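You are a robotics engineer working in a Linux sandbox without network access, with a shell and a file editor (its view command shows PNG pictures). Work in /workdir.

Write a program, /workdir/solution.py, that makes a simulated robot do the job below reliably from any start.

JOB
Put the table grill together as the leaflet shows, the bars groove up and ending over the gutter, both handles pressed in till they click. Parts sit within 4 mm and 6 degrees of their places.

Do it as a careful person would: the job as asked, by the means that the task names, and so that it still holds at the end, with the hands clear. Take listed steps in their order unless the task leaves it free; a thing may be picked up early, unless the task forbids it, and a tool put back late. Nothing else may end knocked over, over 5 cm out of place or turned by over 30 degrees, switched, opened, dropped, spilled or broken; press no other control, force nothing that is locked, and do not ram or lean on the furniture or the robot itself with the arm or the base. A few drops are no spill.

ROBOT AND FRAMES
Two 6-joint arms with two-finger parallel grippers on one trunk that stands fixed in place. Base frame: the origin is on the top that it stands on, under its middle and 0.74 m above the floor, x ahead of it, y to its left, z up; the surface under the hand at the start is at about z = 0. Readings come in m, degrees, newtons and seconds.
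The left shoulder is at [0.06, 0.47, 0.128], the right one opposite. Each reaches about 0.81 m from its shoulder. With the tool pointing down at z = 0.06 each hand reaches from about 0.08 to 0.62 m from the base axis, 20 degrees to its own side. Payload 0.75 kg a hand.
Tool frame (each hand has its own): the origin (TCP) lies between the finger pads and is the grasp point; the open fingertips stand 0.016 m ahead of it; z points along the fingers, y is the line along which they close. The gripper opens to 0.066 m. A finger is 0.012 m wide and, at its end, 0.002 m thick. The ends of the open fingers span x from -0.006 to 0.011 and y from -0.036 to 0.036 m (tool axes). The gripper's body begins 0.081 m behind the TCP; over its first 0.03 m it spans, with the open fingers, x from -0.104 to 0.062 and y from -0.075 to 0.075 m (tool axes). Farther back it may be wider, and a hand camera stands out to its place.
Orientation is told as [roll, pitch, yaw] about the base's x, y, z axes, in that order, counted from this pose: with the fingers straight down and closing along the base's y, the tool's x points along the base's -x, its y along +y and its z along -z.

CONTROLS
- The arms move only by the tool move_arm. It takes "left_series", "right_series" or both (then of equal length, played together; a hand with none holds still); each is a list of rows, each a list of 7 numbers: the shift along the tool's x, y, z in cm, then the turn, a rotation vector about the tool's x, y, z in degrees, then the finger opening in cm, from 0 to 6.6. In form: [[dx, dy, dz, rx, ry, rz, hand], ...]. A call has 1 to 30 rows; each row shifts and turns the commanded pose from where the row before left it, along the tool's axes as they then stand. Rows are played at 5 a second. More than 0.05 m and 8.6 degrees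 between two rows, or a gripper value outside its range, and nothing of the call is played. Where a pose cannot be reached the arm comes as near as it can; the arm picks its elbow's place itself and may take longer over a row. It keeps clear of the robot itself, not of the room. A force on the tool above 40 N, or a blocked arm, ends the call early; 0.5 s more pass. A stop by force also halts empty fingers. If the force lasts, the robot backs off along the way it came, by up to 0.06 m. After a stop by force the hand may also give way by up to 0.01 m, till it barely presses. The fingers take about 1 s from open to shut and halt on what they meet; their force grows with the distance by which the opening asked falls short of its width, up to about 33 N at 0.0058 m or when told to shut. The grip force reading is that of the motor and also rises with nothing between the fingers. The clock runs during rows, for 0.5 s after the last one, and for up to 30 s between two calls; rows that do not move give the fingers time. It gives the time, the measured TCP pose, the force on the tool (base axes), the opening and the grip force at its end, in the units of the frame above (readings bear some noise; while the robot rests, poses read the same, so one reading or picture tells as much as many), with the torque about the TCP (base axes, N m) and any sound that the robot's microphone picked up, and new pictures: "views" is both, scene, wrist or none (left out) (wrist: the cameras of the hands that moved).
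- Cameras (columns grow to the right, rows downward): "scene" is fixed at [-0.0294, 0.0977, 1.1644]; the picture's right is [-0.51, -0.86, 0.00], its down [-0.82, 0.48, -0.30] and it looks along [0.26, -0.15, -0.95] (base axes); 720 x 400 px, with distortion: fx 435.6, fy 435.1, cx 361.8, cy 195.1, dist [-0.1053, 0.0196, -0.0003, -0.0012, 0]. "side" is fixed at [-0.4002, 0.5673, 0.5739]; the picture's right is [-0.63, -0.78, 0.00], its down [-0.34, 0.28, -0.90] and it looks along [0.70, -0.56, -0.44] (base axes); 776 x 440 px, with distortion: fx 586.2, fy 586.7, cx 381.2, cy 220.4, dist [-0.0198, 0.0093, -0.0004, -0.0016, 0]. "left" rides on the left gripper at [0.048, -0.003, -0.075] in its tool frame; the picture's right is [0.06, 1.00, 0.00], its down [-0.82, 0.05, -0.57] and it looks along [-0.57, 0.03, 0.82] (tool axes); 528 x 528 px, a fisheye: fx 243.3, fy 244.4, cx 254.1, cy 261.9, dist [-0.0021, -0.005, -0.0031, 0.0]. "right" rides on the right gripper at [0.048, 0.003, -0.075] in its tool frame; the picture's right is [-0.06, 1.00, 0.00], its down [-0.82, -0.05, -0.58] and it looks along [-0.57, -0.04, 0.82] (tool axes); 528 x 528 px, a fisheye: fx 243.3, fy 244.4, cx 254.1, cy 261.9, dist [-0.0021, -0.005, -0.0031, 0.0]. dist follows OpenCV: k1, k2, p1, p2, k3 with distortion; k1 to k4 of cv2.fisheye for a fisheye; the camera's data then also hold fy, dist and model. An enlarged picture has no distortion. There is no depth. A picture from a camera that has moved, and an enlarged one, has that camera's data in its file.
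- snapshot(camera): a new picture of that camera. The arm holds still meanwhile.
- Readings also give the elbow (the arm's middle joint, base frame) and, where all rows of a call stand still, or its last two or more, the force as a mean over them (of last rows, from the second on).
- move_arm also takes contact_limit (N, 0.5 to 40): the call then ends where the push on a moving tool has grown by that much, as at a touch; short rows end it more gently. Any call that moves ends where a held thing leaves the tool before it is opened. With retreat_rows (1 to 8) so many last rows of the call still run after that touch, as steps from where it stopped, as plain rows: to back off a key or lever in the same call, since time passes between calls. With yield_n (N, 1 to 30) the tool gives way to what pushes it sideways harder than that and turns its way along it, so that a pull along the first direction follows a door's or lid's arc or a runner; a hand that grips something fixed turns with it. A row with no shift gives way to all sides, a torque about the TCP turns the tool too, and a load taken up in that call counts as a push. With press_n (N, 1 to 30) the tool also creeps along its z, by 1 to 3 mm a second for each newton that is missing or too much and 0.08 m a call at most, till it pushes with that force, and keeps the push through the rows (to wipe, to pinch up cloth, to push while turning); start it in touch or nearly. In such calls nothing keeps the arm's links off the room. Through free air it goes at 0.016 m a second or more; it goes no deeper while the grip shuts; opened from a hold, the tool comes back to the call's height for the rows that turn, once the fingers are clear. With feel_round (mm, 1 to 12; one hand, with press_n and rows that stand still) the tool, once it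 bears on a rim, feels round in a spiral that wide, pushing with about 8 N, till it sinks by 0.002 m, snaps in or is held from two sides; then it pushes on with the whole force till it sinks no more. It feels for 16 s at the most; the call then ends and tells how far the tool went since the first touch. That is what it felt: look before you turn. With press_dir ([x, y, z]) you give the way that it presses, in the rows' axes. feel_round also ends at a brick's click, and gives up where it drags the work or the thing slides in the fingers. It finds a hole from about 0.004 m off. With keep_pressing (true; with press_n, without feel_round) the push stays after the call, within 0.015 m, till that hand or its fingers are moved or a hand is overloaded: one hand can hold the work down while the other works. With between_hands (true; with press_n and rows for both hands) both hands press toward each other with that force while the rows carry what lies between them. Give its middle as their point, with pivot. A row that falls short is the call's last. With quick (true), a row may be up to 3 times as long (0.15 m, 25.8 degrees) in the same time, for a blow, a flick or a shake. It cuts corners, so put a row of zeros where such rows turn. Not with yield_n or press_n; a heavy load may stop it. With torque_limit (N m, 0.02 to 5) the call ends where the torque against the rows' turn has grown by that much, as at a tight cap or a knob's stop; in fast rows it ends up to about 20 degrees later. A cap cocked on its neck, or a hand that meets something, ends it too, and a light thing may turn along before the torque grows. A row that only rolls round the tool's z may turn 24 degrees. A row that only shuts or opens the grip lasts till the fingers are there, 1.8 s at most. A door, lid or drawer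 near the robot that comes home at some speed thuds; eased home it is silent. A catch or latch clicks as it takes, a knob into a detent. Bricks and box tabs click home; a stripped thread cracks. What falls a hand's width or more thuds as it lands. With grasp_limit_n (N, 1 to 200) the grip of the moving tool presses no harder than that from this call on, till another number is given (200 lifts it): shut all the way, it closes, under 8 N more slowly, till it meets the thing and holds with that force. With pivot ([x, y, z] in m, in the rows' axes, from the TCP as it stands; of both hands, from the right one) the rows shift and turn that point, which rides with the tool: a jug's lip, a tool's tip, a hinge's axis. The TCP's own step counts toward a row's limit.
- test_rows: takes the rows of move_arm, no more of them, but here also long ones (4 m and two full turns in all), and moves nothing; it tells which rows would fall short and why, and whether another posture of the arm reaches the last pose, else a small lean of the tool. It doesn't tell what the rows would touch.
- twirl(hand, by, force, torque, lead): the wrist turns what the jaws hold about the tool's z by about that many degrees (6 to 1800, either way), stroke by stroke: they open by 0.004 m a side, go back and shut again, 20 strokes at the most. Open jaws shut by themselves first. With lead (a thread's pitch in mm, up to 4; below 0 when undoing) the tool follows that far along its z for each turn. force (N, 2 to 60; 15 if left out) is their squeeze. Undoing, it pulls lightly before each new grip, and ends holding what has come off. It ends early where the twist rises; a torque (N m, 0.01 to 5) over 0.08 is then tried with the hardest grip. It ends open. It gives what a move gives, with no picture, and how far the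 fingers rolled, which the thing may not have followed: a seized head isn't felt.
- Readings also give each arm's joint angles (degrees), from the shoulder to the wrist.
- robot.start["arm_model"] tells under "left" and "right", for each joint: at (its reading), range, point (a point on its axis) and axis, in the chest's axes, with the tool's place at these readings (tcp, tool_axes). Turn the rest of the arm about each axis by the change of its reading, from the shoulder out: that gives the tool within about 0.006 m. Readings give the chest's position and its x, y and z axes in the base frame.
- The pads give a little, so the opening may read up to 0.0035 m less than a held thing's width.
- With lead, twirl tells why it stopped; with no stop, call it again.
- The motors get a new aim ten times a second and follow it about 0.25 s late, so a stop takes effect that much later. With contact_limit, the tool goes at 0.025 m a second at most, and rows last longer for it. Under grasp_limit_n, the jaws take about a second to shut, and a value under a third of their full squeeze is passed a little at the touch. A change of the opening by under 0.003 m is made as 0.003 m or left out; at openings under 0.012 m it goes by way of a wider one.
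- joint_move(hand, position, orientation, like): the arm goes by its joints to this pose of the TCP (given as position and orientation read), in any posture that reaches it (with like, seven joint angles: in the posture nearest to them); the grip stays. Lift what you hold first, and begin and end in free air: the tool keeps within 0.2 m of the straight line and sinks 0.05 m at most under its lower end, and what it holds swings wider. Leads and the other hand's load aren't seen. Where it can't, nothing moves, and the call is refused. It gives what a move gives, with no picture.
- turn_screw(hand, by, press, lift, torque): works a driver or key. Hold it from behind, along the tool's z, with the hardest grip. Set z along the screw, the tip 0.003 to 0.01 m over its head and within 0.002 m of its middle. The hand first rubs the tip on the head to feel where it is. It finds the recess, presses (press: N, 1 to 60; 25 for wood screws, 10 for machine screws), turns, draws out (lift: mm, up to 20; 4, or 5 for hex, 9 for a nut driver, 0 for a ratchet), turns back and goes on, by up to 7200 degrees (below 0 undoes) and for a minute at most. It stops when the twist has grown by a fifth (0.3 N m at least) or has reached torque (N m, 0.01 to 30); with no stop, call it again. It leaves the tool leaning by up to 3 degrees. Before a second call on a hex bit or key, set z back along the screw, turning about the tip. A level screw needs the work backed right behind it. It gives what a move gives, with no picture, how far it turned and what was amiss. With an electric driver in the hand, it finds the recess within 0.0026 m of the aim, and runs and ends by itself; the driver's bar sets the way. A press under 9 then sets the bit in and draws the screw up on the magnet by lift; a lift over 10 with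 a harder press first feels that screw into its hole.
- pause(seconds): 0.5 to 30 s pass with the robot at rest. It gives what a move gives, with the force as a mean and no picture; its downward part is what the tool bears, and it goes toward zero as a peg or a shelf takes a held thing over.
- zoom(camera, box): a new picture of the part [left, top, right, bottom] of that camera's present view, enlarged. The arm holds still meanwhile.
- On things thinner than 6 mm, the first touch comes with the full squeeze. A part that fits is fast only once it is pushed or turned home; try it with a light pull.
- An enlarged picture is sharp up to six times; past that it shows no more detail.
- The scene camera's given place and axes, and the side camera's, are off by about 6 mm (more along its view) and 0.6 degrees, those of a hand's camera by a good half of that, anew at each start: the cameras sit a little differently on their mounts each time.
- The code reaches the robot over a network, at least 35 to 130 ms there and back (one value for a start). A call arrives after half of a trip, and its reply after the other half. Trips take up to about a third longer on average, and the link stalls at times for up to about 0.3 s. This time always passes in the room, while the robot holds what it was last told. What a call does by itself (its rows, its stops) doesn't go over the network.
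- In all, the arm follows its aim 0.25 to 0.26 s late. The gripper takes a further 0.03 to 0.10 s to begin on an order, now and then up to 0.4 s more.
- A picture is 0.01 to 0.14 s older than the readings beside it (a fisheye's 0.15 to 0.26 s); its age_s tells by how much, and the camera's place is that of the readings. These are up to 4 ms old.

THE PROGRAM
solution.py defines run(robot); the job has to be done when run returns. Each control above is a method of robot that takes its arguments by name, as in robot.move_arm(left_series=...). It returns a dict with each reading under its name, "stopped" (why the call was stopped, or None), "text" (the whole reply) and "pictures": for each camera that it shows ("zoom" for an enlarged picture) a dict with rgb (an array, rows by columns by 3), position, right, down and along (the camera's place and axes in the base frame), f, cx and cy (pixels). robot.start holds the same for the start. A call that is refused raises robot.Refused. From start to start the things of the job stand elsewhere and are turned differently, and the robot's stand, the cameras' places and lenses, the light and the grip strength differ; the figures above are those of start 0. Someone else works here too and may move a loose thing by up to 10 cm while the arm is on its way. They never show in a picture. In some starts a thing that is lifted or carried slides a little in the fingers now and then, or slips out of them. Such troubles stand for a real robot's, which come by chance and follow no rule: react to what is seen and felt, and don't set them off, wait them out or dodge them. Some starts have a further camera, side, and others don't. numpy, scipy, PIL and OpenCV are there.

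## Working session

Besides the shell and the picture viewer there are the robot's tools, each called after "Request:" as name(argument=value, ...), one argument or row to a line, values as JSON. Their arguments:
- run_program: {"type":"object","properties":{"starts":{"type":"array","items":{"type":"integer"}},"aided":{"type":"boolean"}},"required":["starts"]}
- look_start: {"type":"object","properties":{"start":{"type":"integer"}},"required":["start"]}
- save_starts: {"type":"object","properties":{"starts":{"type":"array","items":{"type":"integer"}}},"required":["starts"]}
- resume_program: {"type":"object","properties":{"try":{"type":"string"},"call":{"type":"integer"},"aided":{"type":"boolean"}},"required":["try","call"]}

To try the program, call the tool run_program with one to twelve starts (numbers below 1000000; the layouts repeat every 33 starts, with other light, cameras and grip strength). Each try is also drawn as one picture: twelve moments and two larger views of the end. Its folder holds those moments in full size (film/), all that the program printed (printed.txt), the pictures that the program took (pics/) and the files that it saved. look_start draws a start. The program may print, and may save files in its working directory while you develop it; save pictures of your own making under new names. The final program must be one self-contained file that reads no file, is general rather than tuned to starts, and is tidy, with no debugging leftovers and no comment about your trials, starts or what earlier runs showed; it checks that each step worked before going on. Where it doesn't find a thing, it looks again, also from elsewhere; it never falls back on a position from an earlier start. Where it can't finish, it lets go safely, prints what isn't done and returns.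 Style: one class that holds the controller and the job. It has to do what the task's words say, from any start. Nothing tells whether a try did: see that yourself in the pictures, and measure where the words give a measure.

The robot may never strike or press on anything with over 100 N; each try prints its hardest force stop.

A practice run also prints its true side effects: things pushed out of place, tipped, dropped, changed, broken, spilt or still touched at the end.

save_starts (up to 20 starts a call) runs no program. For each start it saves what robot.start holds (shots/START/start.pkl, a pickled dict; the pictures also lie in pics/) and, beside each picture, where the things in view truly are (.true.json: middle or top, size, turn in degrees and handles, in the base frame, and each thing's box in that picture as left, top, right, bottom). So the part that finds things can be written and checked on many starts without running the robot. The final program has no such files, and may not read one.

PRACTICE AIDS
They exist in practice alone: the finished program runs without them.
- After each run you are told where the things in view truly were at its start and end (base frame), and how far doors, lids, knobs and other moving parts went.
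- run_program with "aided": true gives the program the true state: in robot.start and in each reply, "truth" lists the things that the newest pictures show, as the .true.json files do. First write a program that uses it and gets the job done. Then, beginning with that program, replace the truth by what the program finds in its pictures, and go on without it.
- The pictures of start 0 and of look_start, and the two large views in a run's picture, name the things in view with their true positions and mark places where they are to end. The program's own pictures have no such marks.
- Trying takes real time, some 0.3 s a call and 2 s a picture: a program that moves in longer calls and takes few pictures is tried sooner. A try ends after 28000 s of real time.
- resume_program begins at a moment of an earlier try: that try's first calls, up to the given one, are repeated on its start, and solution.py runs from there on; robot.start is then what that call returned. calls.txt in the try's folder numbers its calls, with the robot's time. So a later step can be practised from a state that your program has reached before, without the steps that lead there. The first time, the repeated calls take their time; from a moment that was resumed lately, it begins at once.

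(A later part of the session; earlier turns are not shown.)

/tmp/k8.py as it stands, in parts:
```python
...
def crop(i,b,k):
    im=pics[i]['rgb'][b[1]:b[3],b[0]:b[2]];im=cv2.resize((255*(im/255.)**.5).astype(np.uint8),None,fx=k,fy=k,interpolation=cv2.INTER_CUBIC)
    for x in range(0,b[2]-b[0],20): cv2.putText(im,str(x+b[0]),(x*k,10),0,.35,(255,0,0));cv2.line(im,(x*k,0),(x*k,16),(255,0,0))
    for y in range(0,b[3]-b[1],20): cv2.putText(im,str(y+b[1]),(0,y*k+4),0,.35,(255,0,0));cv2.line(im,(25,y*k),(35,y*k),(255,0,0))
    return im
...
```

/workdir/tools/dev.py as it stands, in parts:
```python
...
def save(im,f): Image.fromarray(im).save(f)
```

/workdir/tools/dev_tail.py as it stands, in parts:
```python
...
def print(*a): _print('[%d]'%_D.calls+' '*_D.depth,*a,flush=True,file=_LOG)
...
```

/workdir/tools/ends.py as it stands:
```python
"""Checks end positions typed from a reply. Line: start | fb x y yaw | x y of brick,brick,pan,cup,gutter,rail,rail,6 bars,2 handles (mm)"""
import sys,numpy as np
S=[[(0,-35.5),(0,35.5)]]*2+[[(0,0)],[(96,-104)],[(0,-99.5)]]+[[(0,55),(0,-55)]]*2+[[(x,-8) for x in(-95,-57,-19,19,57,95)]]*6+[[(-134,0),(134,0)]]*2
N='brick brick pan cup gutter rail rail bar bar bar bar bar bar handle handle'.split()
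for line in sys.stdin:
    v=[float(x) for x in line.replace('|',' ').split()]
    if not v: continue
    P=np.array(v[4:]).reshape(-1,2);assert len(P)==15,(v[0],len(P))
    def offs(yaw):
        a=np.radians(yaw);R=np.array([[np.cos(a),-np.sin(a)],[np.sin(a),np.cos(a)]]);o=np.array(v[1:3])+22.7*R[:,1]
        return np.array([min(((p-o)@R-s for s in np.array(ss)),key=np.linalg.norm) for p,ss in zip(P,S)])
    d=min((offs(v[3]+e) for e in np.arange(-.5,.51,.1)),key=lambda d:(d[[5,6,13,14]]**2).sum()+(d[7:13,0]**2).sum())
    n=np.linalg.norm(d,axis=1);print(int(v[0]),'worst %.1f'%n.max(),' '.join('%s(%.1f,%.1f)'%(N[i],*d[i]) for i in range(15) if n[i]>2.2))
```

Request:
run_program(
  starts=[187,181,182,183,185,189,190,191,193,195,196,220],
)

```text
start 187: the program ran to its end; ended at 1664 s after 858 calls; force stops 0; side effects: none; picture: runs/051_start187/film.png
truly, at the start (base frame, m): grill firebox middle [0.299, -0.095, 0.051], turned -91.0 degrees; fire brick middle [0.318, -0.311, 0.01], turned 2.0 degrees; fire brick middle [0.332, -0.384, 0.01], turned 2.0 degrees; ember pan middle [0.387, -0.563, 0.01], turned -89.0 degrees; grease cup middle [0.503, -0.23, 0.017], turned 59.0 degrees; grease gutter middle [0.583, -0.358, 0.009], turned -10.0 degrees; notched rail middle [0.46, 0.2, 0.02], turned -90.0 degrees; notched rail middle [0.51, 0.2, 0.02], turned -90.0 degrees; grooved grill bar middle [0.231, 0.395, 0.009], turned 135.0 degrees; grooved grill bar middle [0.627, 0.251, 0.009], turned -35.0 degrees; grooved grill bar middle [0.315, 0.219, 0.019], turned -90.0 degrees; grooved grill bar middle [0.315, 0.181, 0.019], turned -90.0 degrees; grooved grill bar middle [0.315, 0.143, 0.019], turned -90.0 degrees; grooved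 grill bar middle [0.315, 0.105, 0.019], turned -90.0 degrees; wooden grill handle middle [0.563, 0.08, 0.007], turned 146.0 degrees; wooden grill handle middle [0.597, -0.04, 0.018], turned -39.0 degrees
truly, at the end (base frame, m): grill firebox middle [0.3, -0.095, 0.051], turned -91.0 degrees; fire brick middle [0.357, -0.097, 0.042], turned 89.0 degrees; fire brick middle [0.287, -0.093, 0.042], turned -91.0 degrees; ember pan middle [0.322, -0.096, 0.062], turned -91.0 degrees; grease cup middle [0.216, -0.189, 0.039], turned -48.0 degrees; grease gutter middle [0.223, -0.093, 0.075], turned 89.0 degrees; notched rail middle [0.267, -0.095, 0.093], turned -91.0 degrees; notched rail middle [0.378, -0.097, 0.098], turned -91.0 degrees; grooved grill bar middle [0.316, -0.001, 0.108], turned -91.0 degrees; grooved grill bar middle [0.313, -0.191, 0.108], turned -91.0 degrees; grooved grill bar middle [0.313, -0.115, 0.108], turned -91.0 degrees; grooved grill bar middle [0.314, -0.077, 0.108], turned 89.0 degrees; grooved grill bar middle [0.317, -0.039, 0.108], turned -91.0 degrees; grooved grill bar middle [0.312, -0.153, 0.108], turned -91.0 degrees; wooden grill handle middle [0.319, -0.229, 0.104], turned 89.0 degrees; wooden grill handle middle [0.325, 0.039, 0.104], turned -91.0 degrees
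brick 1: the brick does not sit right
handle 1: the handle has slipped out of the fingers
The grill is put together.

start 181: the program ran to its end; ended at 1775 s after 896 calls; force stops 0; side effects: none; picture: runs/051_start181/film.png
truly, at the start (base frame, m): grill firebox middle [0.347, -0.005, 0.051], turned -97.0 degrees; fire brick middle [0.32, -0.2, 0.01], turned 0.0 degrees; fire brick middle [0.212, -0.28, 0.01], turned -5.0 degrees; ember pan middle [0.319, -0.436, 0.01], turned -174.0 degrees; grease cup middle [0.588, -0.397, 0.017], turned -55.0 degrees; grease gutter middle [0.586, -0.296, 0.009], turned -179.0 degrees; notched rail middle [0.46, 0.3, 0.02], turned -90.0 degrees; notched rail middle [0.51, 0.3, 0.02], turned -90.0 degrees; grooved grill bar middle [0.246, 0.5, 0.009], turned -10.0 degrees; grooved grill bar middle [0.315, 0.357, 0.019], turned -90.0 degrees; grooved grill bar middle [0.315, 0.319, 0.019], turned -90.0 degrees; grooved grill bar middle [0.315, 0.281, 0.019], turned -90.0 degrees; grooved grill bar middle [0.315, 0.243, 0.019], turned -90.0 degrees; grooved grill bar middle [0.629, 0.367, 0.009], turned -157.0 degrees; wooden grill handle middle [0.561, -0.223, 0.007], turned -5.0 degrees; wooden grill handle middle [0.466, -0.107, 0.007], turned -124.0 degrees
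truly, at the end (base frame, m): grill firebox middle [0.347, -0.005, 0.051], turned -97.0 degrees; fire brick middle [0.404, -0.012, 0.042], turned 83.0 degrees; fire brick middle [0.335, -0.002, 0.042], turned -97.0 degrees; ember pan middle [0.368, -0.008, 0.062], turned -97.0 degrees; grease cup middle [0.253, -0.089, 0.039], turned -31.0 degrees; grease gutter middle [0.272, 0.006, 0.075], turned -97.0 degrees; notched rail middle [0.315, -0.001, 0.093], turned 83.0 degrees; notched rail middle [0.424, -0.014, 0.098], turned -97.0 degrees; grooved grill bar middle [0.37, 0.05, 0.108], turned 83.0 degrees; grooved grill bar middle [0.348, -0.101, 0.108], turned 83.0 degrees; grooved grill bar middle [0.353, -0.063, 0.108], turned 83.0 degrees; grooved grill bar middle [0.36, -0.026, 0.108], turned -97.0 degrees; grooved grill bar middle [0.364, 0.012, 0.108], turned -97.0 degrees; grooved grill bar middle [0.374, 0.088, 0.108], turned 83.0 degrees; wooden grill handle middle [0.386, 0.125, 0.104], turned -97.0 degrees; wooden grill handle middle [0.352, -0.14, 0.104], turned 83.0 degrees
bar 2: the bar has gone
handle 2: no handle is to be seen
handle 2: the handle is not to be seen in the hand
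The grill is put together.

start 182: the program ran to its end; ended at 1613 s after 815 calls; force stops 0; side effects: none; picture: runs/051_start182/film.png
truly, at the start (base frame, m): grill firebox middle [0.287, 0.062, 0.051], turned -90.0 degrees; fire brick middle [0.205, -0.152, 0.01], turned 0.0 degrees; fire brick middle [0.31, -0.256, 0.01], turned 2.0 degrees; ember pan middle [0.371, -0.393, 0.01], turned 169.0 degrees; grease cup middle [0.595, -0.195, 0.017], turned -104.0 degrees; grease gutter middle [0.471, -0.177, 0.009], turned -96.0 degrees; notched rail middle [0.41, 0.35, 0.02], turned -90.0 degrees; notched rail middle [0.484, 0.343, 0.015], turned -93.0 degrees; grooved grill bar middle [0.265, 0.445, 0.019], turned -90.0 degrees; grooved grill bar middle [0.265, 0.407, 0.019], turned -90.0 degrees; grooved grill bar middle [0.312, 0.539, 0.009], turned -102.0 degrees; grooved grill bar middle [0.265, 0.331, 0.019], turned -90.0 degrees; grooved grill bar middle [0.265, 0.293, 0.019], turned -90.0 degrees; grooved grill bar middle [0.265, 0.255, 0.019], turned -90.0 degrees; wooden grill handle middle [0.378, -0.152, 0.007], turned -112.0 degrees; wooden grill handle middle [0.433, 0.024, 0.025], turned -166.0 degrees
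truly, at the end (base frame, m): grill firebox middle [0.287, 0.062, 0.051], turned -90.0 degrees; fire brick middle [0.344, 0.063, 0.042], turned -90.0 degrees; fire brick middle [0.274, 0.063, 0.042], turned -90.0 degrees; ember pan middle [0.311, 0.062, 0.062], turned -90.0 degrees; grease cup middle [0.206, -0.034, 0.039], turned -103.0 degrees; grease gutter middle [0.211, 0.063, 0.075], turned 90.0 degrees; notched rail middle [0.254, 0.062, 0.093], turned 90.0 degrees; notched rail middle [0.365, 0.062, 0.098], turned 90.0 degrees; grooved grill bar middle [0.302, 0.005, 0.108], turned 90.0 degrees; grooved grill bar middle [0.303, 0.043, 0.108], turned 90.0 degrees; grooved grill bar middle [0.301, 0.157, 0.108], turned 90.0 degrees; grooved grill bar middle [0.301, 0.081, 0.108], turned 90.0 degrees; grooved grill bar middle [0.3, 0.119, 0.108], turned -90.0 degrees; grooved grill bar middle [0.301, -0.033, 0.108], turned 90.0 degrees; wooden grill handle middle [0.31, -0.072, 0.104], turned -90.0 degrees; wooden grill handle middle [0.309, 0.196, 0.104], turned 90.0 degrees
brick 2: the brick does not sit right
brick 2: the brick does not sit right
handle 1: the handle had to be pushed free
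handle 1: the handle is not where it was seen
The grill is put together.

start 183: the program ran to its end; ended at 1453 s after 755 calls; force stops 0; side effects: none; picture: runs/051_start183/film.png
truly, at the start (base frame, m): grill firebox middle [0.267, -0.047, 0.051], turned 180.0 degrees; fire brick middle [0.242, -0.247, 0.01], turned 157.0 degrees; fire brick middle [0.292, -0.389, 0.01], turned -19.0 degrees; ember pan middle [0.292, -0.52, 0.01], turned -6.0 degrees; grease cup middle [0.516, -0.2, 0.017], turned -43.0 degrees; grease gutter middle [0.505, -0.362, 0.009], turned -110.0 degrees; notched rail middle [0.46, 0.2, 0.02], turned -90.0 degrees; notched rail middle [0.509, 0.216, 0.02], turned -90.0 degrees; grooved grill bar middle [0.3, 0.414, 0.009], turned -95.0 degrees; grooved grill bar middle [0.315, 0.257, 0.019], turned -90.0 degrees; grooved grill bar middle [0.315, 0.219, 0.019], turned -90.0 degrees; grooved grill bar middle [0.315, 0.181, 0.019], turned -90.0 degrees; grooved grill bar middle [0.315, 0.143, 0.019], turned -90.0 degrees; grooved grill bar middle [0.315, 0.105, 0.019], turned -90.0 degrees; wooden grill handle middle [0.576, 0.194, 0.007], turned 114.0 degrees; wooden grill handle middle [0.505, -0.007, 0.007], turned -85.0 degrees
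truly, at the end (base frame, m): grill firebox middle [0.267, -0.047, 0.051], turned 180.0 degrees; fire brick middle [0.266, -0.035, 0.042], turned 0.0 degrees; fire brick middle [0.266, -0.104, 0.042], turned 0.0 degrees; ember pan middle [0.266, -0.07, 0.062], turned 179.0 degrees; grease cup middle [0.171, 0.036, 0.039], turned -117.0 degrees; grease gutter middle [0.266, 0.03, 0.075], turned 179.0 degrees; notched rail middle [0.268, -0.015, 0.093], turned 0.0 degrees; notched rail middle [0.267, -0.125, 0.098], turned 0.0 degrees; grooved grill bar middle [0.362, -0.062, 0.108], turned 0.0 degrees; grooved grill bar middle [0.324, -0.061, 0.108], turned 0.0 degrees; grooved grill bar middle [0.286, -0.06, 0.108], turned 180.0 degrees; grooved grill bar middle [0.248, -0.062, 0.108], turned 0.0 degrees; grooved grill bar middle [0.21, -0.062, 0.108], turned 180.0 degrees; grooved grill bar middle [0.172, -0.059, 0.108], turned 180.0 degrees; wooden grill handle middle [0.133, -0.068, 0.104], turned 0.0 degrees; wooden grill handle middle [0.401, -0.071, 0.104], turned 0.0 degrees
bar 6: the fingers did not close on the bar as they should
The grill is put together.

start 185: the program ran to its end; ended at 1451 s after 767 calls; force stops 0; side effects: none; picture: runs/051_start185/film.png
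truly, at the start (base frame, m): grill firebox middle [0.279, -0.03, 0.051], turned -169.0 degrees; fire brick middle [0.296, -0.213, 0.01], turned -1.0 degrees; fire brick middle [0.32, -0.282, 0.01], turned 0.0 degrees; ember pan middle [0.349, -0.453, 0.01], turned 97.0 degrees; grease cup middle [0.495, -0.164, 0.017], turned -174.0 degrees; grease gutter middle [0.55, -0.306, 0.009], turned -7.0 degrees; notched rail middle [0.46, 0.3, 0.02], turned -90.0 degrees; notched rail middle [0.51, 0.3, 0.02], turned -90.0 degrees; grooved grill bar middle [0.369, 0.493, 0.009], turned -25.0 degrees; grooved grill bar middle [0.315, 0.357, 0.019], turned -90.0 degrees; grooved grill bar middle [0.315, 0.319, 0.019], turned -90.0 degrees; grooved grill bar middle [0.315, 0.281, 0.019], turned -90.0 degrees; grooved grill bar middle [0.315, 0.243, 0.019], turned -90.0 degrees; grooved grill bar middle [0.315, 0.205, 0.019], turned -90.0 degrees; wooden grill handle middle [0.561, 0.336, 0.007], turned -99.0 degrees; wooden grill handle middle [0.359, 0.159, 0.007], turned 103.0 degrees
truly, at the end (base frame, m): grill firebox middle [0.279, -0.028, 0.051], turned -169.0 degrees; fire brick middle [0.291, -0.084, 0.042], turned 11.0 degrees; fire brick middle [0.276, -0.016, 0.042], turned 11.0 degrees; ember pan middle [0.283, -0.05, 0.062], turned 12.0 degrees; grease cup middle [0.17, 0.033, 0.039], turned 123.0 degrees; grease gutter middle [0.264, 0.046, 0.075], turned 11.0 degrees; notched rail middle [0.294, -0.104, 0.098], turned -169.0 degrees; notched rail middle [0.272, 0.003, 0.093], turned 11.0 degrees; grooved grill bar middle [0.375, -0.025, 0.108], turned -169.0 degrees; grooved grill bar middle [0.338, -0.033, 0.108], turned -168.0 degrees; grooved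 grill bar middle [0.189, -0.062, 0.108], turned -168.0 degrees; grooved grill bar middle [0.226, -0.055, 0.108], turned -168.0 degrees; grooved grill bar middle [0.263, -0.047, 0.108], turned 12.0 degrees; grooved grill bar middle [0.3, -0.039, 0.108], turned 12.0 degrees; wooden grill handle middle [0.415, -0.025, 0.104], turned 11.0 degrees; wooden grill handle middle [0.152, -0.076, 0.104], turned -169.0 degrees
The grill is put together.

start 189: the program ran to its end; ended at 1719 s after 846 calls; force stops 0; side effects: none; picture: runs/051_start189/film.png
truly, at the start (base frame, m): grill firebox middle [0.287, -0.051, 0.051], turned -89.0 degrees; fire brick middle [0.382, -0.261, 0.01], turned -2.0 degrees; fire brick middle [0.263, -0.357, 0.01], turned -5.0 degrees; ember pan middle [0.324, -0.512, 0.01], turned 161.0 degrees; grease cup middle [0.504, -0.147, 0.017], turned 109.0 degrees; grease gutter middle [0.549, -0.297, 0.009], turned 88.0 degrees; notched rail middle [0.46, 0.25, 0.02], turned -90.0 degrees; notched rail middle [0.509, 0.265, 0.02], turned -90.0 degrees; grooved grill bar middle [0.281, 0.459, 0.009], turned 109.0 degrees; grooved grill bar middle [0.315, 0.307, 0.019], turned -90.0 degrees; grooved grill bar middle [0.315, 0.269, 0.019], turned -90.0 degrees; grooved grill bar middle [0.315, 0.231, 0.019], turned -90.0 degrees; grooved grill bar middle [0.315, 0.193, 0.019], turned -90.0 degrees; grooved grill bar middle [0.315, 0.155, 0.019], turned -90.0 degrees; wooden grill handle middle [0.511, 0.082, 0.007], turned 149.0 degrees; wooden grill handle middle [0.58, 0.159, 0.007], turned 163.0 degrees
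truly, at the end (base frame, m): grill firebox middle [0.287, -0.051, 0.051], turned -89.0 degrees; fire brick middle [0.275, -0.05, 0.042], turned 91.0 degrees; fire brick middle [0.344, -0.051, 0.042], turned -89.0 degrees; ember pan middle [0.311, -0.051, 0.062], turned 91.0 degrees; grease cup middle [0.208, -0.149, 0.039], turned 82.0 degrees; grease gutter middle [0.211, -0.052, 0.075], turned 92.0 degrees; notched rail middle [0.254, -0.052, 0.093], turned 91.0 degrees; notched rail middle [0.365, -0.049, 0.098], turned -89.0 degrees; grooved grill bar middle [0.299, 0.044, 0.108], turned 91.0 degrees; grooved grill bar middle [0.301, 0.006, 0.108], turned -89.0 degrees; grooved grill bar middle [0.302, -0.032, 0.108], turned -89.0 degrees; grooved grill bar middle [0.303, -0.07, 0.108], turned 91.0 degrees; grooved grill bar middle [0.302, -0.108, 0.108], turned 91.0 degrees; grooved grill bar middle [0.303, -0.146, 0.108], turned -89.0 degrees; wooden grill handle middle [0.312, -0.184, 0.104], turned 91.0 degrees; wooden grill handle middle [0.307, 0.084, 0.104], turned 91.0 degrees
bar 1: the bar has gone
handle 1: the handle is not where it was seen
The grill is put together.

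start 190: the program ran to its end; ended at 1403 s after 756 calls; force stops 0; side effects: none; picture: runs/051_start190/film.png
truly, at the start (base frame, m): grill firebox middle [0.285, 0.103, 0.051], turned 98.0 degrees; fire brick middle [0.32, -0.1, 0.01], turned 0.0 degrees; fire brick middle [0.282, -0.181, 0.01], turned 4.0 degrees; ember pan middle [0.289, -0.339, 0.01], turned -13.0 degrees; grease cup middle [0.439, -0.187, 0.017], turned -132.0 degrees; grease gutter middle [0.571, -0.242, 0.009], turned 69.0 degrees; notched rail middle [0.46, 0.4, 0.02], turned -90.0 degrees; notched rail middle [0.51, 0.4, 0.02], turned -90.0 degrees; grooved grill bar middle [0.315, 0.495, 0.019], turned -90.0 degrees; grooved grill bar middle [0.315, 0.457, 0.019], turned -90.0 degrees; grooved grill bar middle [0.315, 0.419, 0.019], turned -90.0 degrees; grooved grill bar middle [0.254, 0.583, 0.009], turned -108.0 degrees; grooved grill bar middle [0.315, 0.343, 0.019], turned -90.0 degrees; grooved grill bar middle [0.315, 0.305, 0.019], turned -90.0 degrees; wooden grill handle middle [0.564, 0.227, 0.007], turned -178.0 degrees; wooden grill handle middle [0.519, -0.058, 0.007], turned 62.0 degrees
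truly, at the end (base frame, m): grill firebox middle [0.285, 0.103, 0.051], turned 98.0 degrees; fire brick middle [0.228, 0.096, 0.042], turned -82.0 degrees; fire brick middle [0.298, 0.103, 0.042], turned -82.0 degrees; ember pan middle [0.263, 0.098, 0.062], turned -82.0 degrees; grease cup middle [0.352, 0.209, 0.039], turned -108.0 degrees; grease gutter middle [0.361, 0.114, 0.075], turned 98.0 degrees; notched rail middle [0.209, 0.091, 0.098], turned 98.0 degrees; notched rail middle [0.317, 0.106, 0.093], turned -82.0 degrees; grooved grill bar middle [0.28, 0.043, 0.108], turned -82.0 degrees; grooved grill bar middle [0.264, 0.156, 0.108], turned -82.0 degrees; grooved grill bar middle [0.257, 0.194, 0.108], turned 98.0 degrees; grooved grill bar middle [0.285, 0.006, 0.108], turned 98.0 degrees; grooved grill bar middle [0.273, 0.081, 0.108], turned -82.0 degrees; grooved grill bar middle [0.271, 0.119, 0.108], turned -82.0 degrees; wooden grill handle middle [0.244, 0.232, 0.104], turned 98.0 degrees; wooden grill handle middle [0.282, -0.033, 0.104], turned -82.0 degrees
The grill is put together.

start 191: the program ran to its end; ended at 1377 s after 740 calls; force stops 0; side effects: none; picture: runs/051_start191/film.png
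truly, at the start (base frame, m): grill firebox middle [0.265, -0.064, 0.051], turned 163.0 degrees; fire brick middle [0.261, -0.277, 0.01], turned 4.0 degrees; fire brick middle [0.386, -0.363, 0.01], turned -7.0 degrees; ember pan middle [0.429, -0.565, 0.01], turned -140.0 degrees; grease cup middle [0.422, -0.274, 0.017], turned -32.0 degrees; grease gutter middle [0.56, -0.32, 0.009], turned -89.0 degrees; notched rail middle [0.44, 0.218, 0.015], turned -90.0 degrees; notched rail middle [0.561, 0.211, 0.015], turned -104.0 degrees; grooved grill bar middle [0.261, 0.295, 0.019], turned 90.0 degrees; grooved grill bar middle [0.315, 0.257, 0.019], turned -90.0 degrees; grooved grill bar middle [0.381, 0.437, 0.009], turned 120.0 degrees; grooved grill bar middle [0.315, 0.181, 0.019], turned -90.0 degrees; grooved grill bar middle [0.315, 0.143, 0.019], turned -90.0 degrees; grooved grill bar middle [0.315, 0.105, 0.019], turned -90.0 degrees; wooden grill handle middle [0.525, -0.057, 0.04], turned -90.0 degrees; wooden grill handle middle [0.508, 0.026, 0.007], turned -93.0 degrees
truly, at the end (base frame, m): grill firebox middle [0.266, -0.061, 0.051], turned 163.0 degrees; fire brick middle [0.25, -0.118, 0.042], turned -17.0 degrees; fire brick middle [0.27, -0.049, 0.042], turned -17.0 degrees; ember pan middle [0.258, -0.083, 0.062], turned -17.0 degrees; grease cup middle [0.199, 0.045, 0.039], turned 40.0 degrees; grease gutter middle [0.288, 0.013, 0.075], turned 163.0 degrees; notched rail middle [0.276, -0.03, 0.093], turned 163.0 degrees; notched rail middle [0.244, -0.135, 0.098], turned -17.0 degrees; grooved grill bar middle [0.28, -0.081, 0.108], turned 163.0 degrees; grooved grill bar middle [0.317, -0.091, 0.108], turned 163.0 degrees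; grooved grill bar middle [0.353, -0.103, 0.108], turned 163.0 degrees; grooved grill bar middle [0.208, -0.058, 0.108], turned -17.0 degrees; grooved grill bar middle [0.244, -0.069, 0.108], turned 163.0 degrees; grooved grill bar middle [0.171, -0.047, 0.108], turned -17.0 degrees; wooden grill handle middle [0.388, -0.121, 0.104], turned 163.0 degrees; wooden grill handle middle [0.132, -0.044, 0.104], turned 163.0 degrees
gutter: the gutter has slipped out of the fingers
The grill is put together.

start 193: the program ran to its end; ended at 1713 s after 882 calls; force stops 0; side effects: none; picture: runs/051_start193/film.png
truly, at the start (base frame, m): grill firebox middle [0.309, 0.046, 0.051], turned -95.0 degrees; fire brick middle [0.255, -0.17, 0.01], turned -3.0 degrees; fire brick middle [0.321, -0.257, 0.01], turned 179.0 degrees; ember pan middle [0.327, -0.408, 0.01], turned -141.0 degrees; grease cup middle [0.549, -0.247, 0.017], turned -164.0 degrees; grease gutter middle [0.47, -0.155, 0.009], turned -94.0 degrees; notched rail middle [0.46, 0.35, 0.02], turned -90.0 degrees; notched rail middle [0.51, 0.35, 0.02], turned -90.0 degrees; grooved grill bar middle [0.315, 0.445, 0.019], turned -90.0 degrees; grooved grill bar middle [0.374, 0.54, 0.009], turned 113.0 degrees; grooved grill bar middle [0.315, 0.369, 0.019], turned -90.0 degrees; grooved grill bar middle [0.315, 0.331, 0.019], turned -90.0 degrees; grooved grill bar middle [0.315, 0.293, 0.019], turned -90.0 degrees; grooved grill bar middle [0.315, 0.255, 0.019], turned -90.0 degrees; wooden grill handle middle [0.572, 0.207, 0.007], turned 37.0 degrees; wooden grill handle middle [0.494, 0.022, 0.026], turned 32.0 degrees
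truly, at the end (base frame, m): grill firebox middle [0.309, 0.046, 0.051], turned -95.0 degrees; fire brick middle [0.366, 0.041, 0.042], turned 85.0 degrees; fire brick middle [0.296, 0.046, 0.042], turned -95.0 degrees; ember pan middle [0.33, 0.043, 0.062], turned 85.0 degrees; grease cup middle [0.219, -0.042, 0.039], turned -138.0 degrees; grease gutter middle [0.233, 0.054, 0.075], turned -95.0 degrees; notched rail middle [0.277, 0.048, 0.093], turned 85.0 degrees; notched rail middle [0.386, 0.039, 0.098], turned -95.0 degrees; grooved grill bar middle [0.328, 0.101, 0.108], turned 85.0 degrees; grooved grill bar middle [0.333, 0.139, 0.108], turned 85.0 degrees; grooved grill bar middle [0.316, -0.05, 0.108], turned 85.0 degrees; grooved grill bar middle [0.318, -0.012, 0.108], turned 85.0 degrees; grooved grill bar middle [0.324, 0.063, 0.108], turned 85.0 degrees; grooved grill bar middle [0.322, 0.025, 0.108], turned -95.0 degrees; wooden grill handle middle [0.32, -0.089, 0.104], turned 85.0 degrees; wooden grill handle middle [0.343, 0.178, 0.104], turned -94.0 degrees
brick 1: the brick does not sit right
bar 1: the bar has slipped out of the fingers
bar 6: the bar has slipped out of the fingers
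handle 1: the handle had to be pushed free
handle 2: the handle is not where it was seen
The grill is put together.

start 195: the program ran to its end; ended at 1491 s after 763 calls; force stops 0; side effects: none; picture: runs/051_start195/film.png
truly, at the start (base frame, m): grill firebox middle [0.293, 0.114, 0.051], turned 5.0 degrees; fire brick middle [0.249, -0.069, 0.01], turned -5.0 degrees; fire brick middle [0.321, -0.175, 0.01], turned -3.0 degrees; ember pan middle [0.203, -0.297, 0.01], turned 166.0 degrees; grease cup middle [0.48, -0.311, 0.017], turned -104.0 degrees; grease gutter middle [0.544, -0.196, 0.009], turned -152.0 degrees; notched rail middle [0.46, 0.4, 0.02], turned -90.0 degrees; notched rail middle [0.51, 0.4, 0.02], turned -90.0 degrees; grooved grill bar middle [0.361, 0.573, 0.009], turned 92.0 degrees; grooved grill bar middle [0.315, 0.457, 0.019], turned -90.0 degrees; grooved grill bar middle [0.315, 0.419, 0.019], turned -90.0 degrees; grooved grill bar middle [0.315, 0.381, 0.019], turned -90.0 degrees; grooved grill bar middle [0.315, 0.343, 0.019], turned -90.0 degrees; grooved grill bar middle [0.6, 0.422, 0.009], turned -4.0 degrees; wooden grill handle middle [0.582, -0.054, 0.012], turned -153.0 degrees; wooden grill handle middle [0.585, 0.162, 0.02], turned -1.0 degrees
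truly, at the end (base frame, m): grill firebox middle [0.293, 0.114, 0.051], turned 5.0 degrees; fire brick middle [0.293, 0.101, 0.042], turned -175.0 degrees; fire brick middle [0.289, 0.171, 0.042], turned 5.0 degrees; ember pan middle [0.29, 0.135, 0.062], turned 5.0 degrees; grease cup middle [0.396, 0.041, 0.039], turned 25.0 degrees; grease gutter middle [0.3, 0.038, 0.075], turned 5.0 degrees; notched rail middle [0.286, 0.191, 0.098], turned -175.0 degrees; notched rail middle [0.295, 0.081, 0.093], turned -175.0 degrees; grooved grill bar middle [0.197, 0.119, 0.108], turned 5.0 degrees; grooved grill bar middle [0.386, 0.135, 0.108], turned -175.0 degrees; grooved grill bar middle [0.348, 0.133, 0.108], turned -175.0 degrees; grooved grill bar middle [0.31, 0.129, 0.108], turned -175.0 degrees; grooved grill bar middle [0.272, 0.125, 0.108], turned 5.0 degrees; grooved grill bar middle [0.235, 0.121, 0.108], turned -175.0 degrees; wooden grill handle middle [0.425, 0.148, 0.104], turned 5.0 degrees; wooden grill handle middle [0.158, 0.124, 0.104], turned 5.0 degrees
brick 2: the brick has gone
The grill is put together.

start 196: the program ran to its end; ended at 1770 s after 915 calls; force stops 0; side effects: none; picture: runs/051_start196/film.png
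truly, at the start (base frame, m): grill firebox middle [0.212, 0.014, 0.051], turned 6.0 degrees; fire brick middle [0.27, -0.15, 0.01], turned 0.0 degrees; fire brick middle [0.16, -0.234, 0.01], turned -175.0 degrees; ember pan middle [0.375, -0.35, 0.01], turned 2.0 degrees; grease cup middle [0.365, -0.257, 0.017], turned -112.0 degrees; grease gutter middle [0.461, -0.154, 0.009], turned 90.0 degrees; notched rail middle [0.41, 0.35, 0.02], turned -90.0 degrees; notched rail middle [0.508, 0.319, 0.015], turned -95.0 degrees; grooved grill bar middle [0.265, 0.445, 0.019], turned -90.0 degrees; grooved grill bar middle [0.309, 0.524, 0.009], turned -103.0 degrees; grooved grill bar middle [0.265, 0.369, 0.019], turned -90.0 degrees; grooved grill bar middle [0.265, 0.331, 0.019], turned -90.0 degrees; grooved grill bar middle [0.265, 0.293, 0.019], turned -90.0 degrees; grooved grill bar middle [0.265, 0.255, 0.019], turned -90.0 degrees; wooden grill handle middle [0.55, 0.106, 0.017], turned -2.0 degrees; wooden grill handle middle [0.52, -0.093, 0.007], turned 177.0 degrees
truly, at the end (base frame, m): grill firebox middle [0.212, 0.014, 0.051], turned 6.0 degrees; fire brick middle [0.215, 0.002, 0.042], turned -174.0 degrees; fire brick middle [0.207, 0.071, 0.042], turned 6.0 degrees; ember pan middle [0.21, 0.035, 0.062], turned -174.0 degrees; grease cup middle [0.316, -0.057, 0.039], turned 177.0 degrees; grease gutter middle [0.221, -0.062, 0.075], turned 6.0 degrees; notched rail middle [0.215, -0.019, 0.093], turned -174.0 degrees; notched rail middle [0.205, 0.091, 0.098], turned -174.0 degrees; grooved grill bar middle [0.116, 0.021, 0.108], turned -174.0 degrees; grooved grill bar middle [0.154, 0.021, 0.108], turned 5.0 degrees; grooved grill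 bar middle [0.305, 0.037, 0.108], turned 5.0 degrees; grooved grill bar middle [0.267, 0.034, 0.108], turned -174.0 degrees; grooved grill bar middle [0.23, 0.031, 0.108], turned -174.0 degrees; grooved grill bar middle [0.192, 0.027, 0.108], turned -174.0 degrees; wooden grill handle middle [0.344, 0.049, 0.104], turned -175.0 degrees; wooden grill handle middle [0.077, 0.023, 0.104], turned -174.0 degrees
gutter: the gutter does not sit right
handle 2: the handle has shifted in the fingers
handle 2: the handle is not clearly seen at its seat
handle 2: the handle is not where it was seen
handle 2: the handle is not to be seen in the hand
The grill is put together.

start 220: the program ran to its end; ended at 1675 s after 853 calls; force stops 0; side effects: none; picture: runs/051_start220/film.png
truly, at the start (base frame, m): grill firebox middle [0.3, -0.095, 0.051], turned -91.0 degrees; fire brick middle [0.318, -0.31, 0.01], turned 2.0 degrees; fire brick middle [0.332, -0.383, 0.01], turned 2.0 degrees; ember pan middle [0.387, -0.563, 0.01], turned -89.0 degrees; grease cup middle [0.503, -0.23, 0.017], turned 59.0 degrees; grease gutter middle [0.584, -0.357, 0.009], turned -10.0 degrees; notched rail middle [0.46, 0.2, 0.02], turned -90.0 degrees; notched rail middle [0.51, 0.2, 0.02], turned -90.0 degrees; grooved grill bar middle [0.231, 0.396, 0.009], turned 135.0 degrees; grooved grill bar middle [0.627, 0.251, 0.009], turned -35.0 degrees; grooved grill bar middle [0.315, 0.219, 0.019], turned -90.0 degrees; grooved grill bar middle [0.315, 0.181, 0.019], turned -90.0 degrees; grooved grill bar middle [0.315, 0.143, 0.019], turned -90.0 degrees; grooved grill bar middle [0.315, 0.105, 0.019], turned -90.0 degrees; wooden grill handle middle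 [0.563, 0.08, 0.007], turned 146.0 degrees; wooden grill handle middle [0.597, -0.039, 0.018], turned -39.0 degrees
truly, at the end (base frame, m): grill firebox middle [0.3, -0.094, 0.051], turned -91.0 degrees; fire brick middle [0.358, -0.096, 0.042], turned -91.0 degrees; fire brick middle [0.286, -0.094, 0.042], turned -91.0 degrees; ember pan middle [0.324, -0.094, 0.062], turned 89.0 degrees; grease cup middle [0.217, -0.188, 0.039], turned -48.0 degrees; grease gutter middle [0.224, -0.091, 0.075], turned 89.0 degrees; notched rail middle [0.378, -0.096, 0.098], turned -91.0 degrees; notched rail middle [0.268, -0.093, 0.093], turned -91.0 degrees; grooved grill bar middle [0.317, 0.001, 0.108], turned -91.0 degrees; grooved grill bar middle [0.314, -0.189, 0.108], turned 89.0 degrees; grooved grill bar middle [0.313, -0.113, 0.108], turned 89.0 degrees; grooved grill bar middle [0.315, -0.075, 0.108], turned -91.0 degrees; grooved grill bar middle [0.315, -0.037, 0.108], turned -91.0 degrees; grooved grill bar middle [0.314, -0.151, 0.108], turned -91.0 degrees; wooden grill handle middle [0.326, 0.04, 0.104], turned 89.0 degrees; wooden grill handle middle [0.32, -0.228, 0.104], turned -91.0 degrees
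ember pan: the pan is not where it was seen
bar 6: the fingers did not close on the bar as they should
The grill is put together.
```

```bash
cd /workdir && cmp solution.py tools/final_051.py && cmp solution.py runs/051_start220/solution.py; python3 tools/ends.py <<'E'
187 | 300 -95 -91 | 357 -97 287 -93 322 -96 216 -189 223 -93 267 -95 378 -97 316 -1 313 -191 313 -115 314 -77 317 -39 312 -153 319 -229 325 39
181 | 347 -5 -97 | 404 -12 335 -2 368 -8 253 -89 272 6 315 -1 424 -14 370 50 348 -101 353 -63 360 -26 364 12 374 88 386 125 352 -140
182 | 287 62 -90 | 344 63 274 63 311 62 206 -34 211 63 254 62 365 62 302 5 303 43 301 157 301 81 300 119 301 -33 310 -72 309 196
183 | 267 -47 180 | 266 -35 266 -104 266 -70 171 36 266 30 268 -15 267 -125 362 -62 324 -61 286 -60 248 -62 210 -62 172 -59 133 -68 401 -71
185 | 279 -28 -169 | 291 -84 276 -16 283 -50 170 33 264 46 294 -104 272 3 375 -25 338 -33 189 -62 226 -55 263 -47 300 -39 415 -25 152 -76
189 | 287 -51 -89 | 275 -50 344 -51 311 -51 208 -149 211 -52 254 -52 365 -49 299 44 301 6 302 -32 303 -70 302 -108 303 -146 312 -184 307 84
190 | 285 103 98 | 228 96 298 103 263 98 352 209 361 114 209 91 317 106 280 43 264 156 257 194 285 6 273 81 271 119 244 232 282 -33
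191 | 266 -61 163 | 250 -118 270 -49 258 -83 199 45 288 13 276 -30 244 -135 280 -81 317 -91 353 -103 208 -58 244 -69 171 -47 388 -121 132 -44
193 | 309 46 -95 | 366 41 296 46 330 43 219 -42 233 54 277 48 386 39 328 101 333 139 316 -50 318 -12 324 63 322 25 320 -89 343 178
195 | 293 114 5 | 293 101 289 171 290 135 396 41 300 38 286 191 295 81 197 119 386 135 348 133 310 129 272 125 235 121 425 148 158 124
196 | 212 14 6 | 215 2 207 71 210 35 316 -57 221 -62 215 -19 205 91 116 21 154 21 305 37 267 34 230 31 192 27 344 49 77 23
220 | 300 -94 -91 | 358 -96 286 -94 324 -94 217 -188 224 -91 378 -96 268 -93 317 1 314 -189 313 -113 315 -75 315 -37 314 -151 326 40 320 -228
E
python3 - <<'E'
from PIL import Image, ImageDraw
import glob
S=[187,181,182,183,185,189,190,191,193,195,196,220]
W=Image.new('RGB',(4*480,3*400))
for i,s in enumerate(S):
    fs=sorted(glob.glob(f'/workdir/runs/051_start{s}/film/*.png'))
    if not i: print(fs[-4:],Image.open(fs[-1]).size)
    fs=[f for f in fs if Image.open(f).size==(720,400)]
    im=Image.open(fs[-1]).convert('RGB').crop((200,70,500,320)).resize((480,400),Image.LANCZOS);ImageDraw.Draw(im).text((4,4),str(s),fill='yellow');W.paste(im,(i%4*480,i//4*400))
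W.save('/tmp/ends051.png')
E
```

```text
187 worst 1.7 
181 worst 1.8 
182 worst 1.5 
183 worst 1.9 
185 worst 1.7 
189 worst 1.6 
190 worst 3.4 bar(-1.5,-1.7) bar(-1.1,-3.2)
191 worst 1.7 
193 worst 1.9 
195 worst 2.6 bar(-0.1,-2.6)
196 worst 2.2 
220 worst 1.5 
['/workdir/runs/051_start187/film/08_982s.png', '/workdir/runs/051_start187/film/09_1213s.png', '/workdir/runs/051_start187/film/10_1407s.png', '/workdir/runs/051_start187/film/11_1664s.png'] (640, 400)Traceback (most recent call last):
  File "<stdin>", line 9, in <module>
IndexError: list index out of range
```

View /tmp/ends051.png

```text
The path /tmp/ends051.png does not exist. Please provide a valid path.
```

```bash
cd /workdir && python3 - <<'E'
from PIL import Image, ImageDraw
import glob
S=[187,181,182,183,185,189,190,191,193,195,196,220]
W=Image.new('RGB',(4*480,3*400))
for i,s in enumerate(S):
    fs=sorted(glob.glob(f'/workdir/runs/051_start{s}/film/11_*.png'))
    im=Image.open(fs[-1]).convert('RGB').crop((160,70,460,320)).resize((480,400),Image.LANCZOS);ImageDraw.Draw(im).text((4,4),str(s),fill='yellow');W.paste(im,(i%4*480,i//4*400))
W.save('/tmp/ends051.png')
E
cat runs/051_start196/printed.txt | tail -8; grep -n "#" solution.py | cut -c1-140 | head -60; grep -n -i -E "open\(|pickle|truth|import os|start [0-9]|debug|trial" solution.py
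```

```text
gutter: the gutter does not sit right
handle 2: the handle has shifted in the fingers
handle 2: the handle is not clearly seen at its seat
handle 2: the handle is not where it was seen
handle 2: the handle is not to be seen in the hand
The grill is put together.
26:# ---------------------------------------------------------------- poses
87:# ---------------------------------------------------------------- shapes (given in mm)
178:# ---------------------------------------------------------------- pictures
363:# ---------------------------------------------------------------- the grill's parts and their stands (mm)
446:# ---------------------------------------------------------------- the arms
636:# ---------------------------------------------------------------- finding things
640:# The ways a thing can lie: its turn about x and y from upright, the yaw after which its look repeats, and how much
641:# better it has to fit in that way than in the usual one.
649:# Colour beside the table's (logarithms of brightness, red over green, blue over green), and its spread.
1024:# ---------------------------------------------------------------- the leaflet's steps, and ways to hold the parts
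1048:# The parts that bar the way to a part once they are in.
1050:# Pinches across a part's length: y and z of the fingertips, the hand's roll about x, the width (mm), and a cost.
1063:# Pinches across a handle's peg: the place along it (mm), and a cost.
1065:# Places along the part (mm), and the distance from its middle that costs one point.
1144:# ---------------------------------------------------------------- the controller and the job
1146:# How far each joint trails its aim, and the torque (N m) with which it answers a further radian.
1152:# Costs in planning, and the merit of taking first a thing that has been moved.
1154:# The number of troubles after which a step is given up.
1201:    # ------------------------------------------------------------ where everything is
1247:    # ------------------------------------------------------------ moving
1385:    # ------------------------------------------------------------ looking
1740:    # ------------------------------------------------------------ planning
1863:    # ------------------------------------------------------------ handling
2207:    # ------------------------------------------------------------ the job
```

View /tmp/ends051.png

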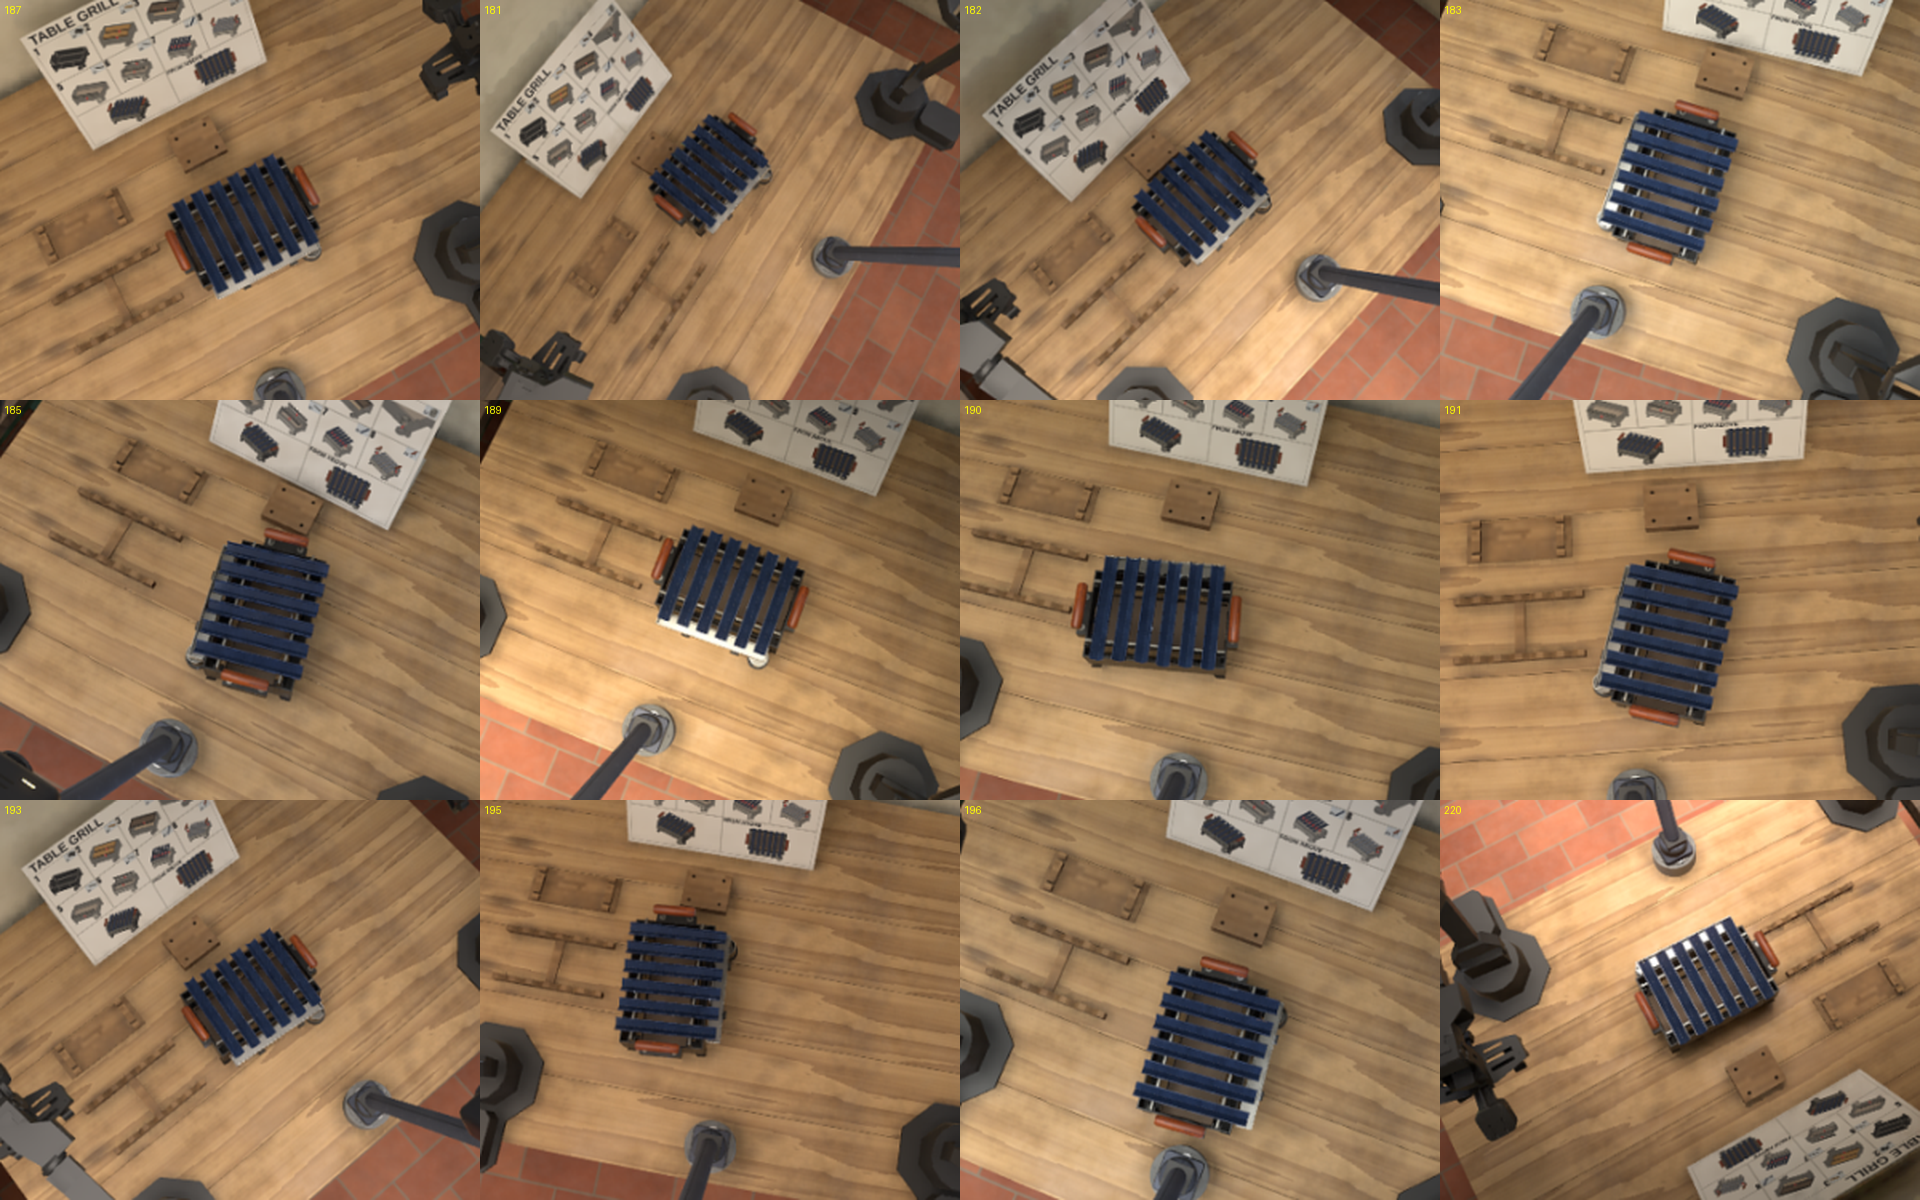

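```bash
cd /workdir; cmp solution.py tools/final_051.py
```

```text
(no output)
```

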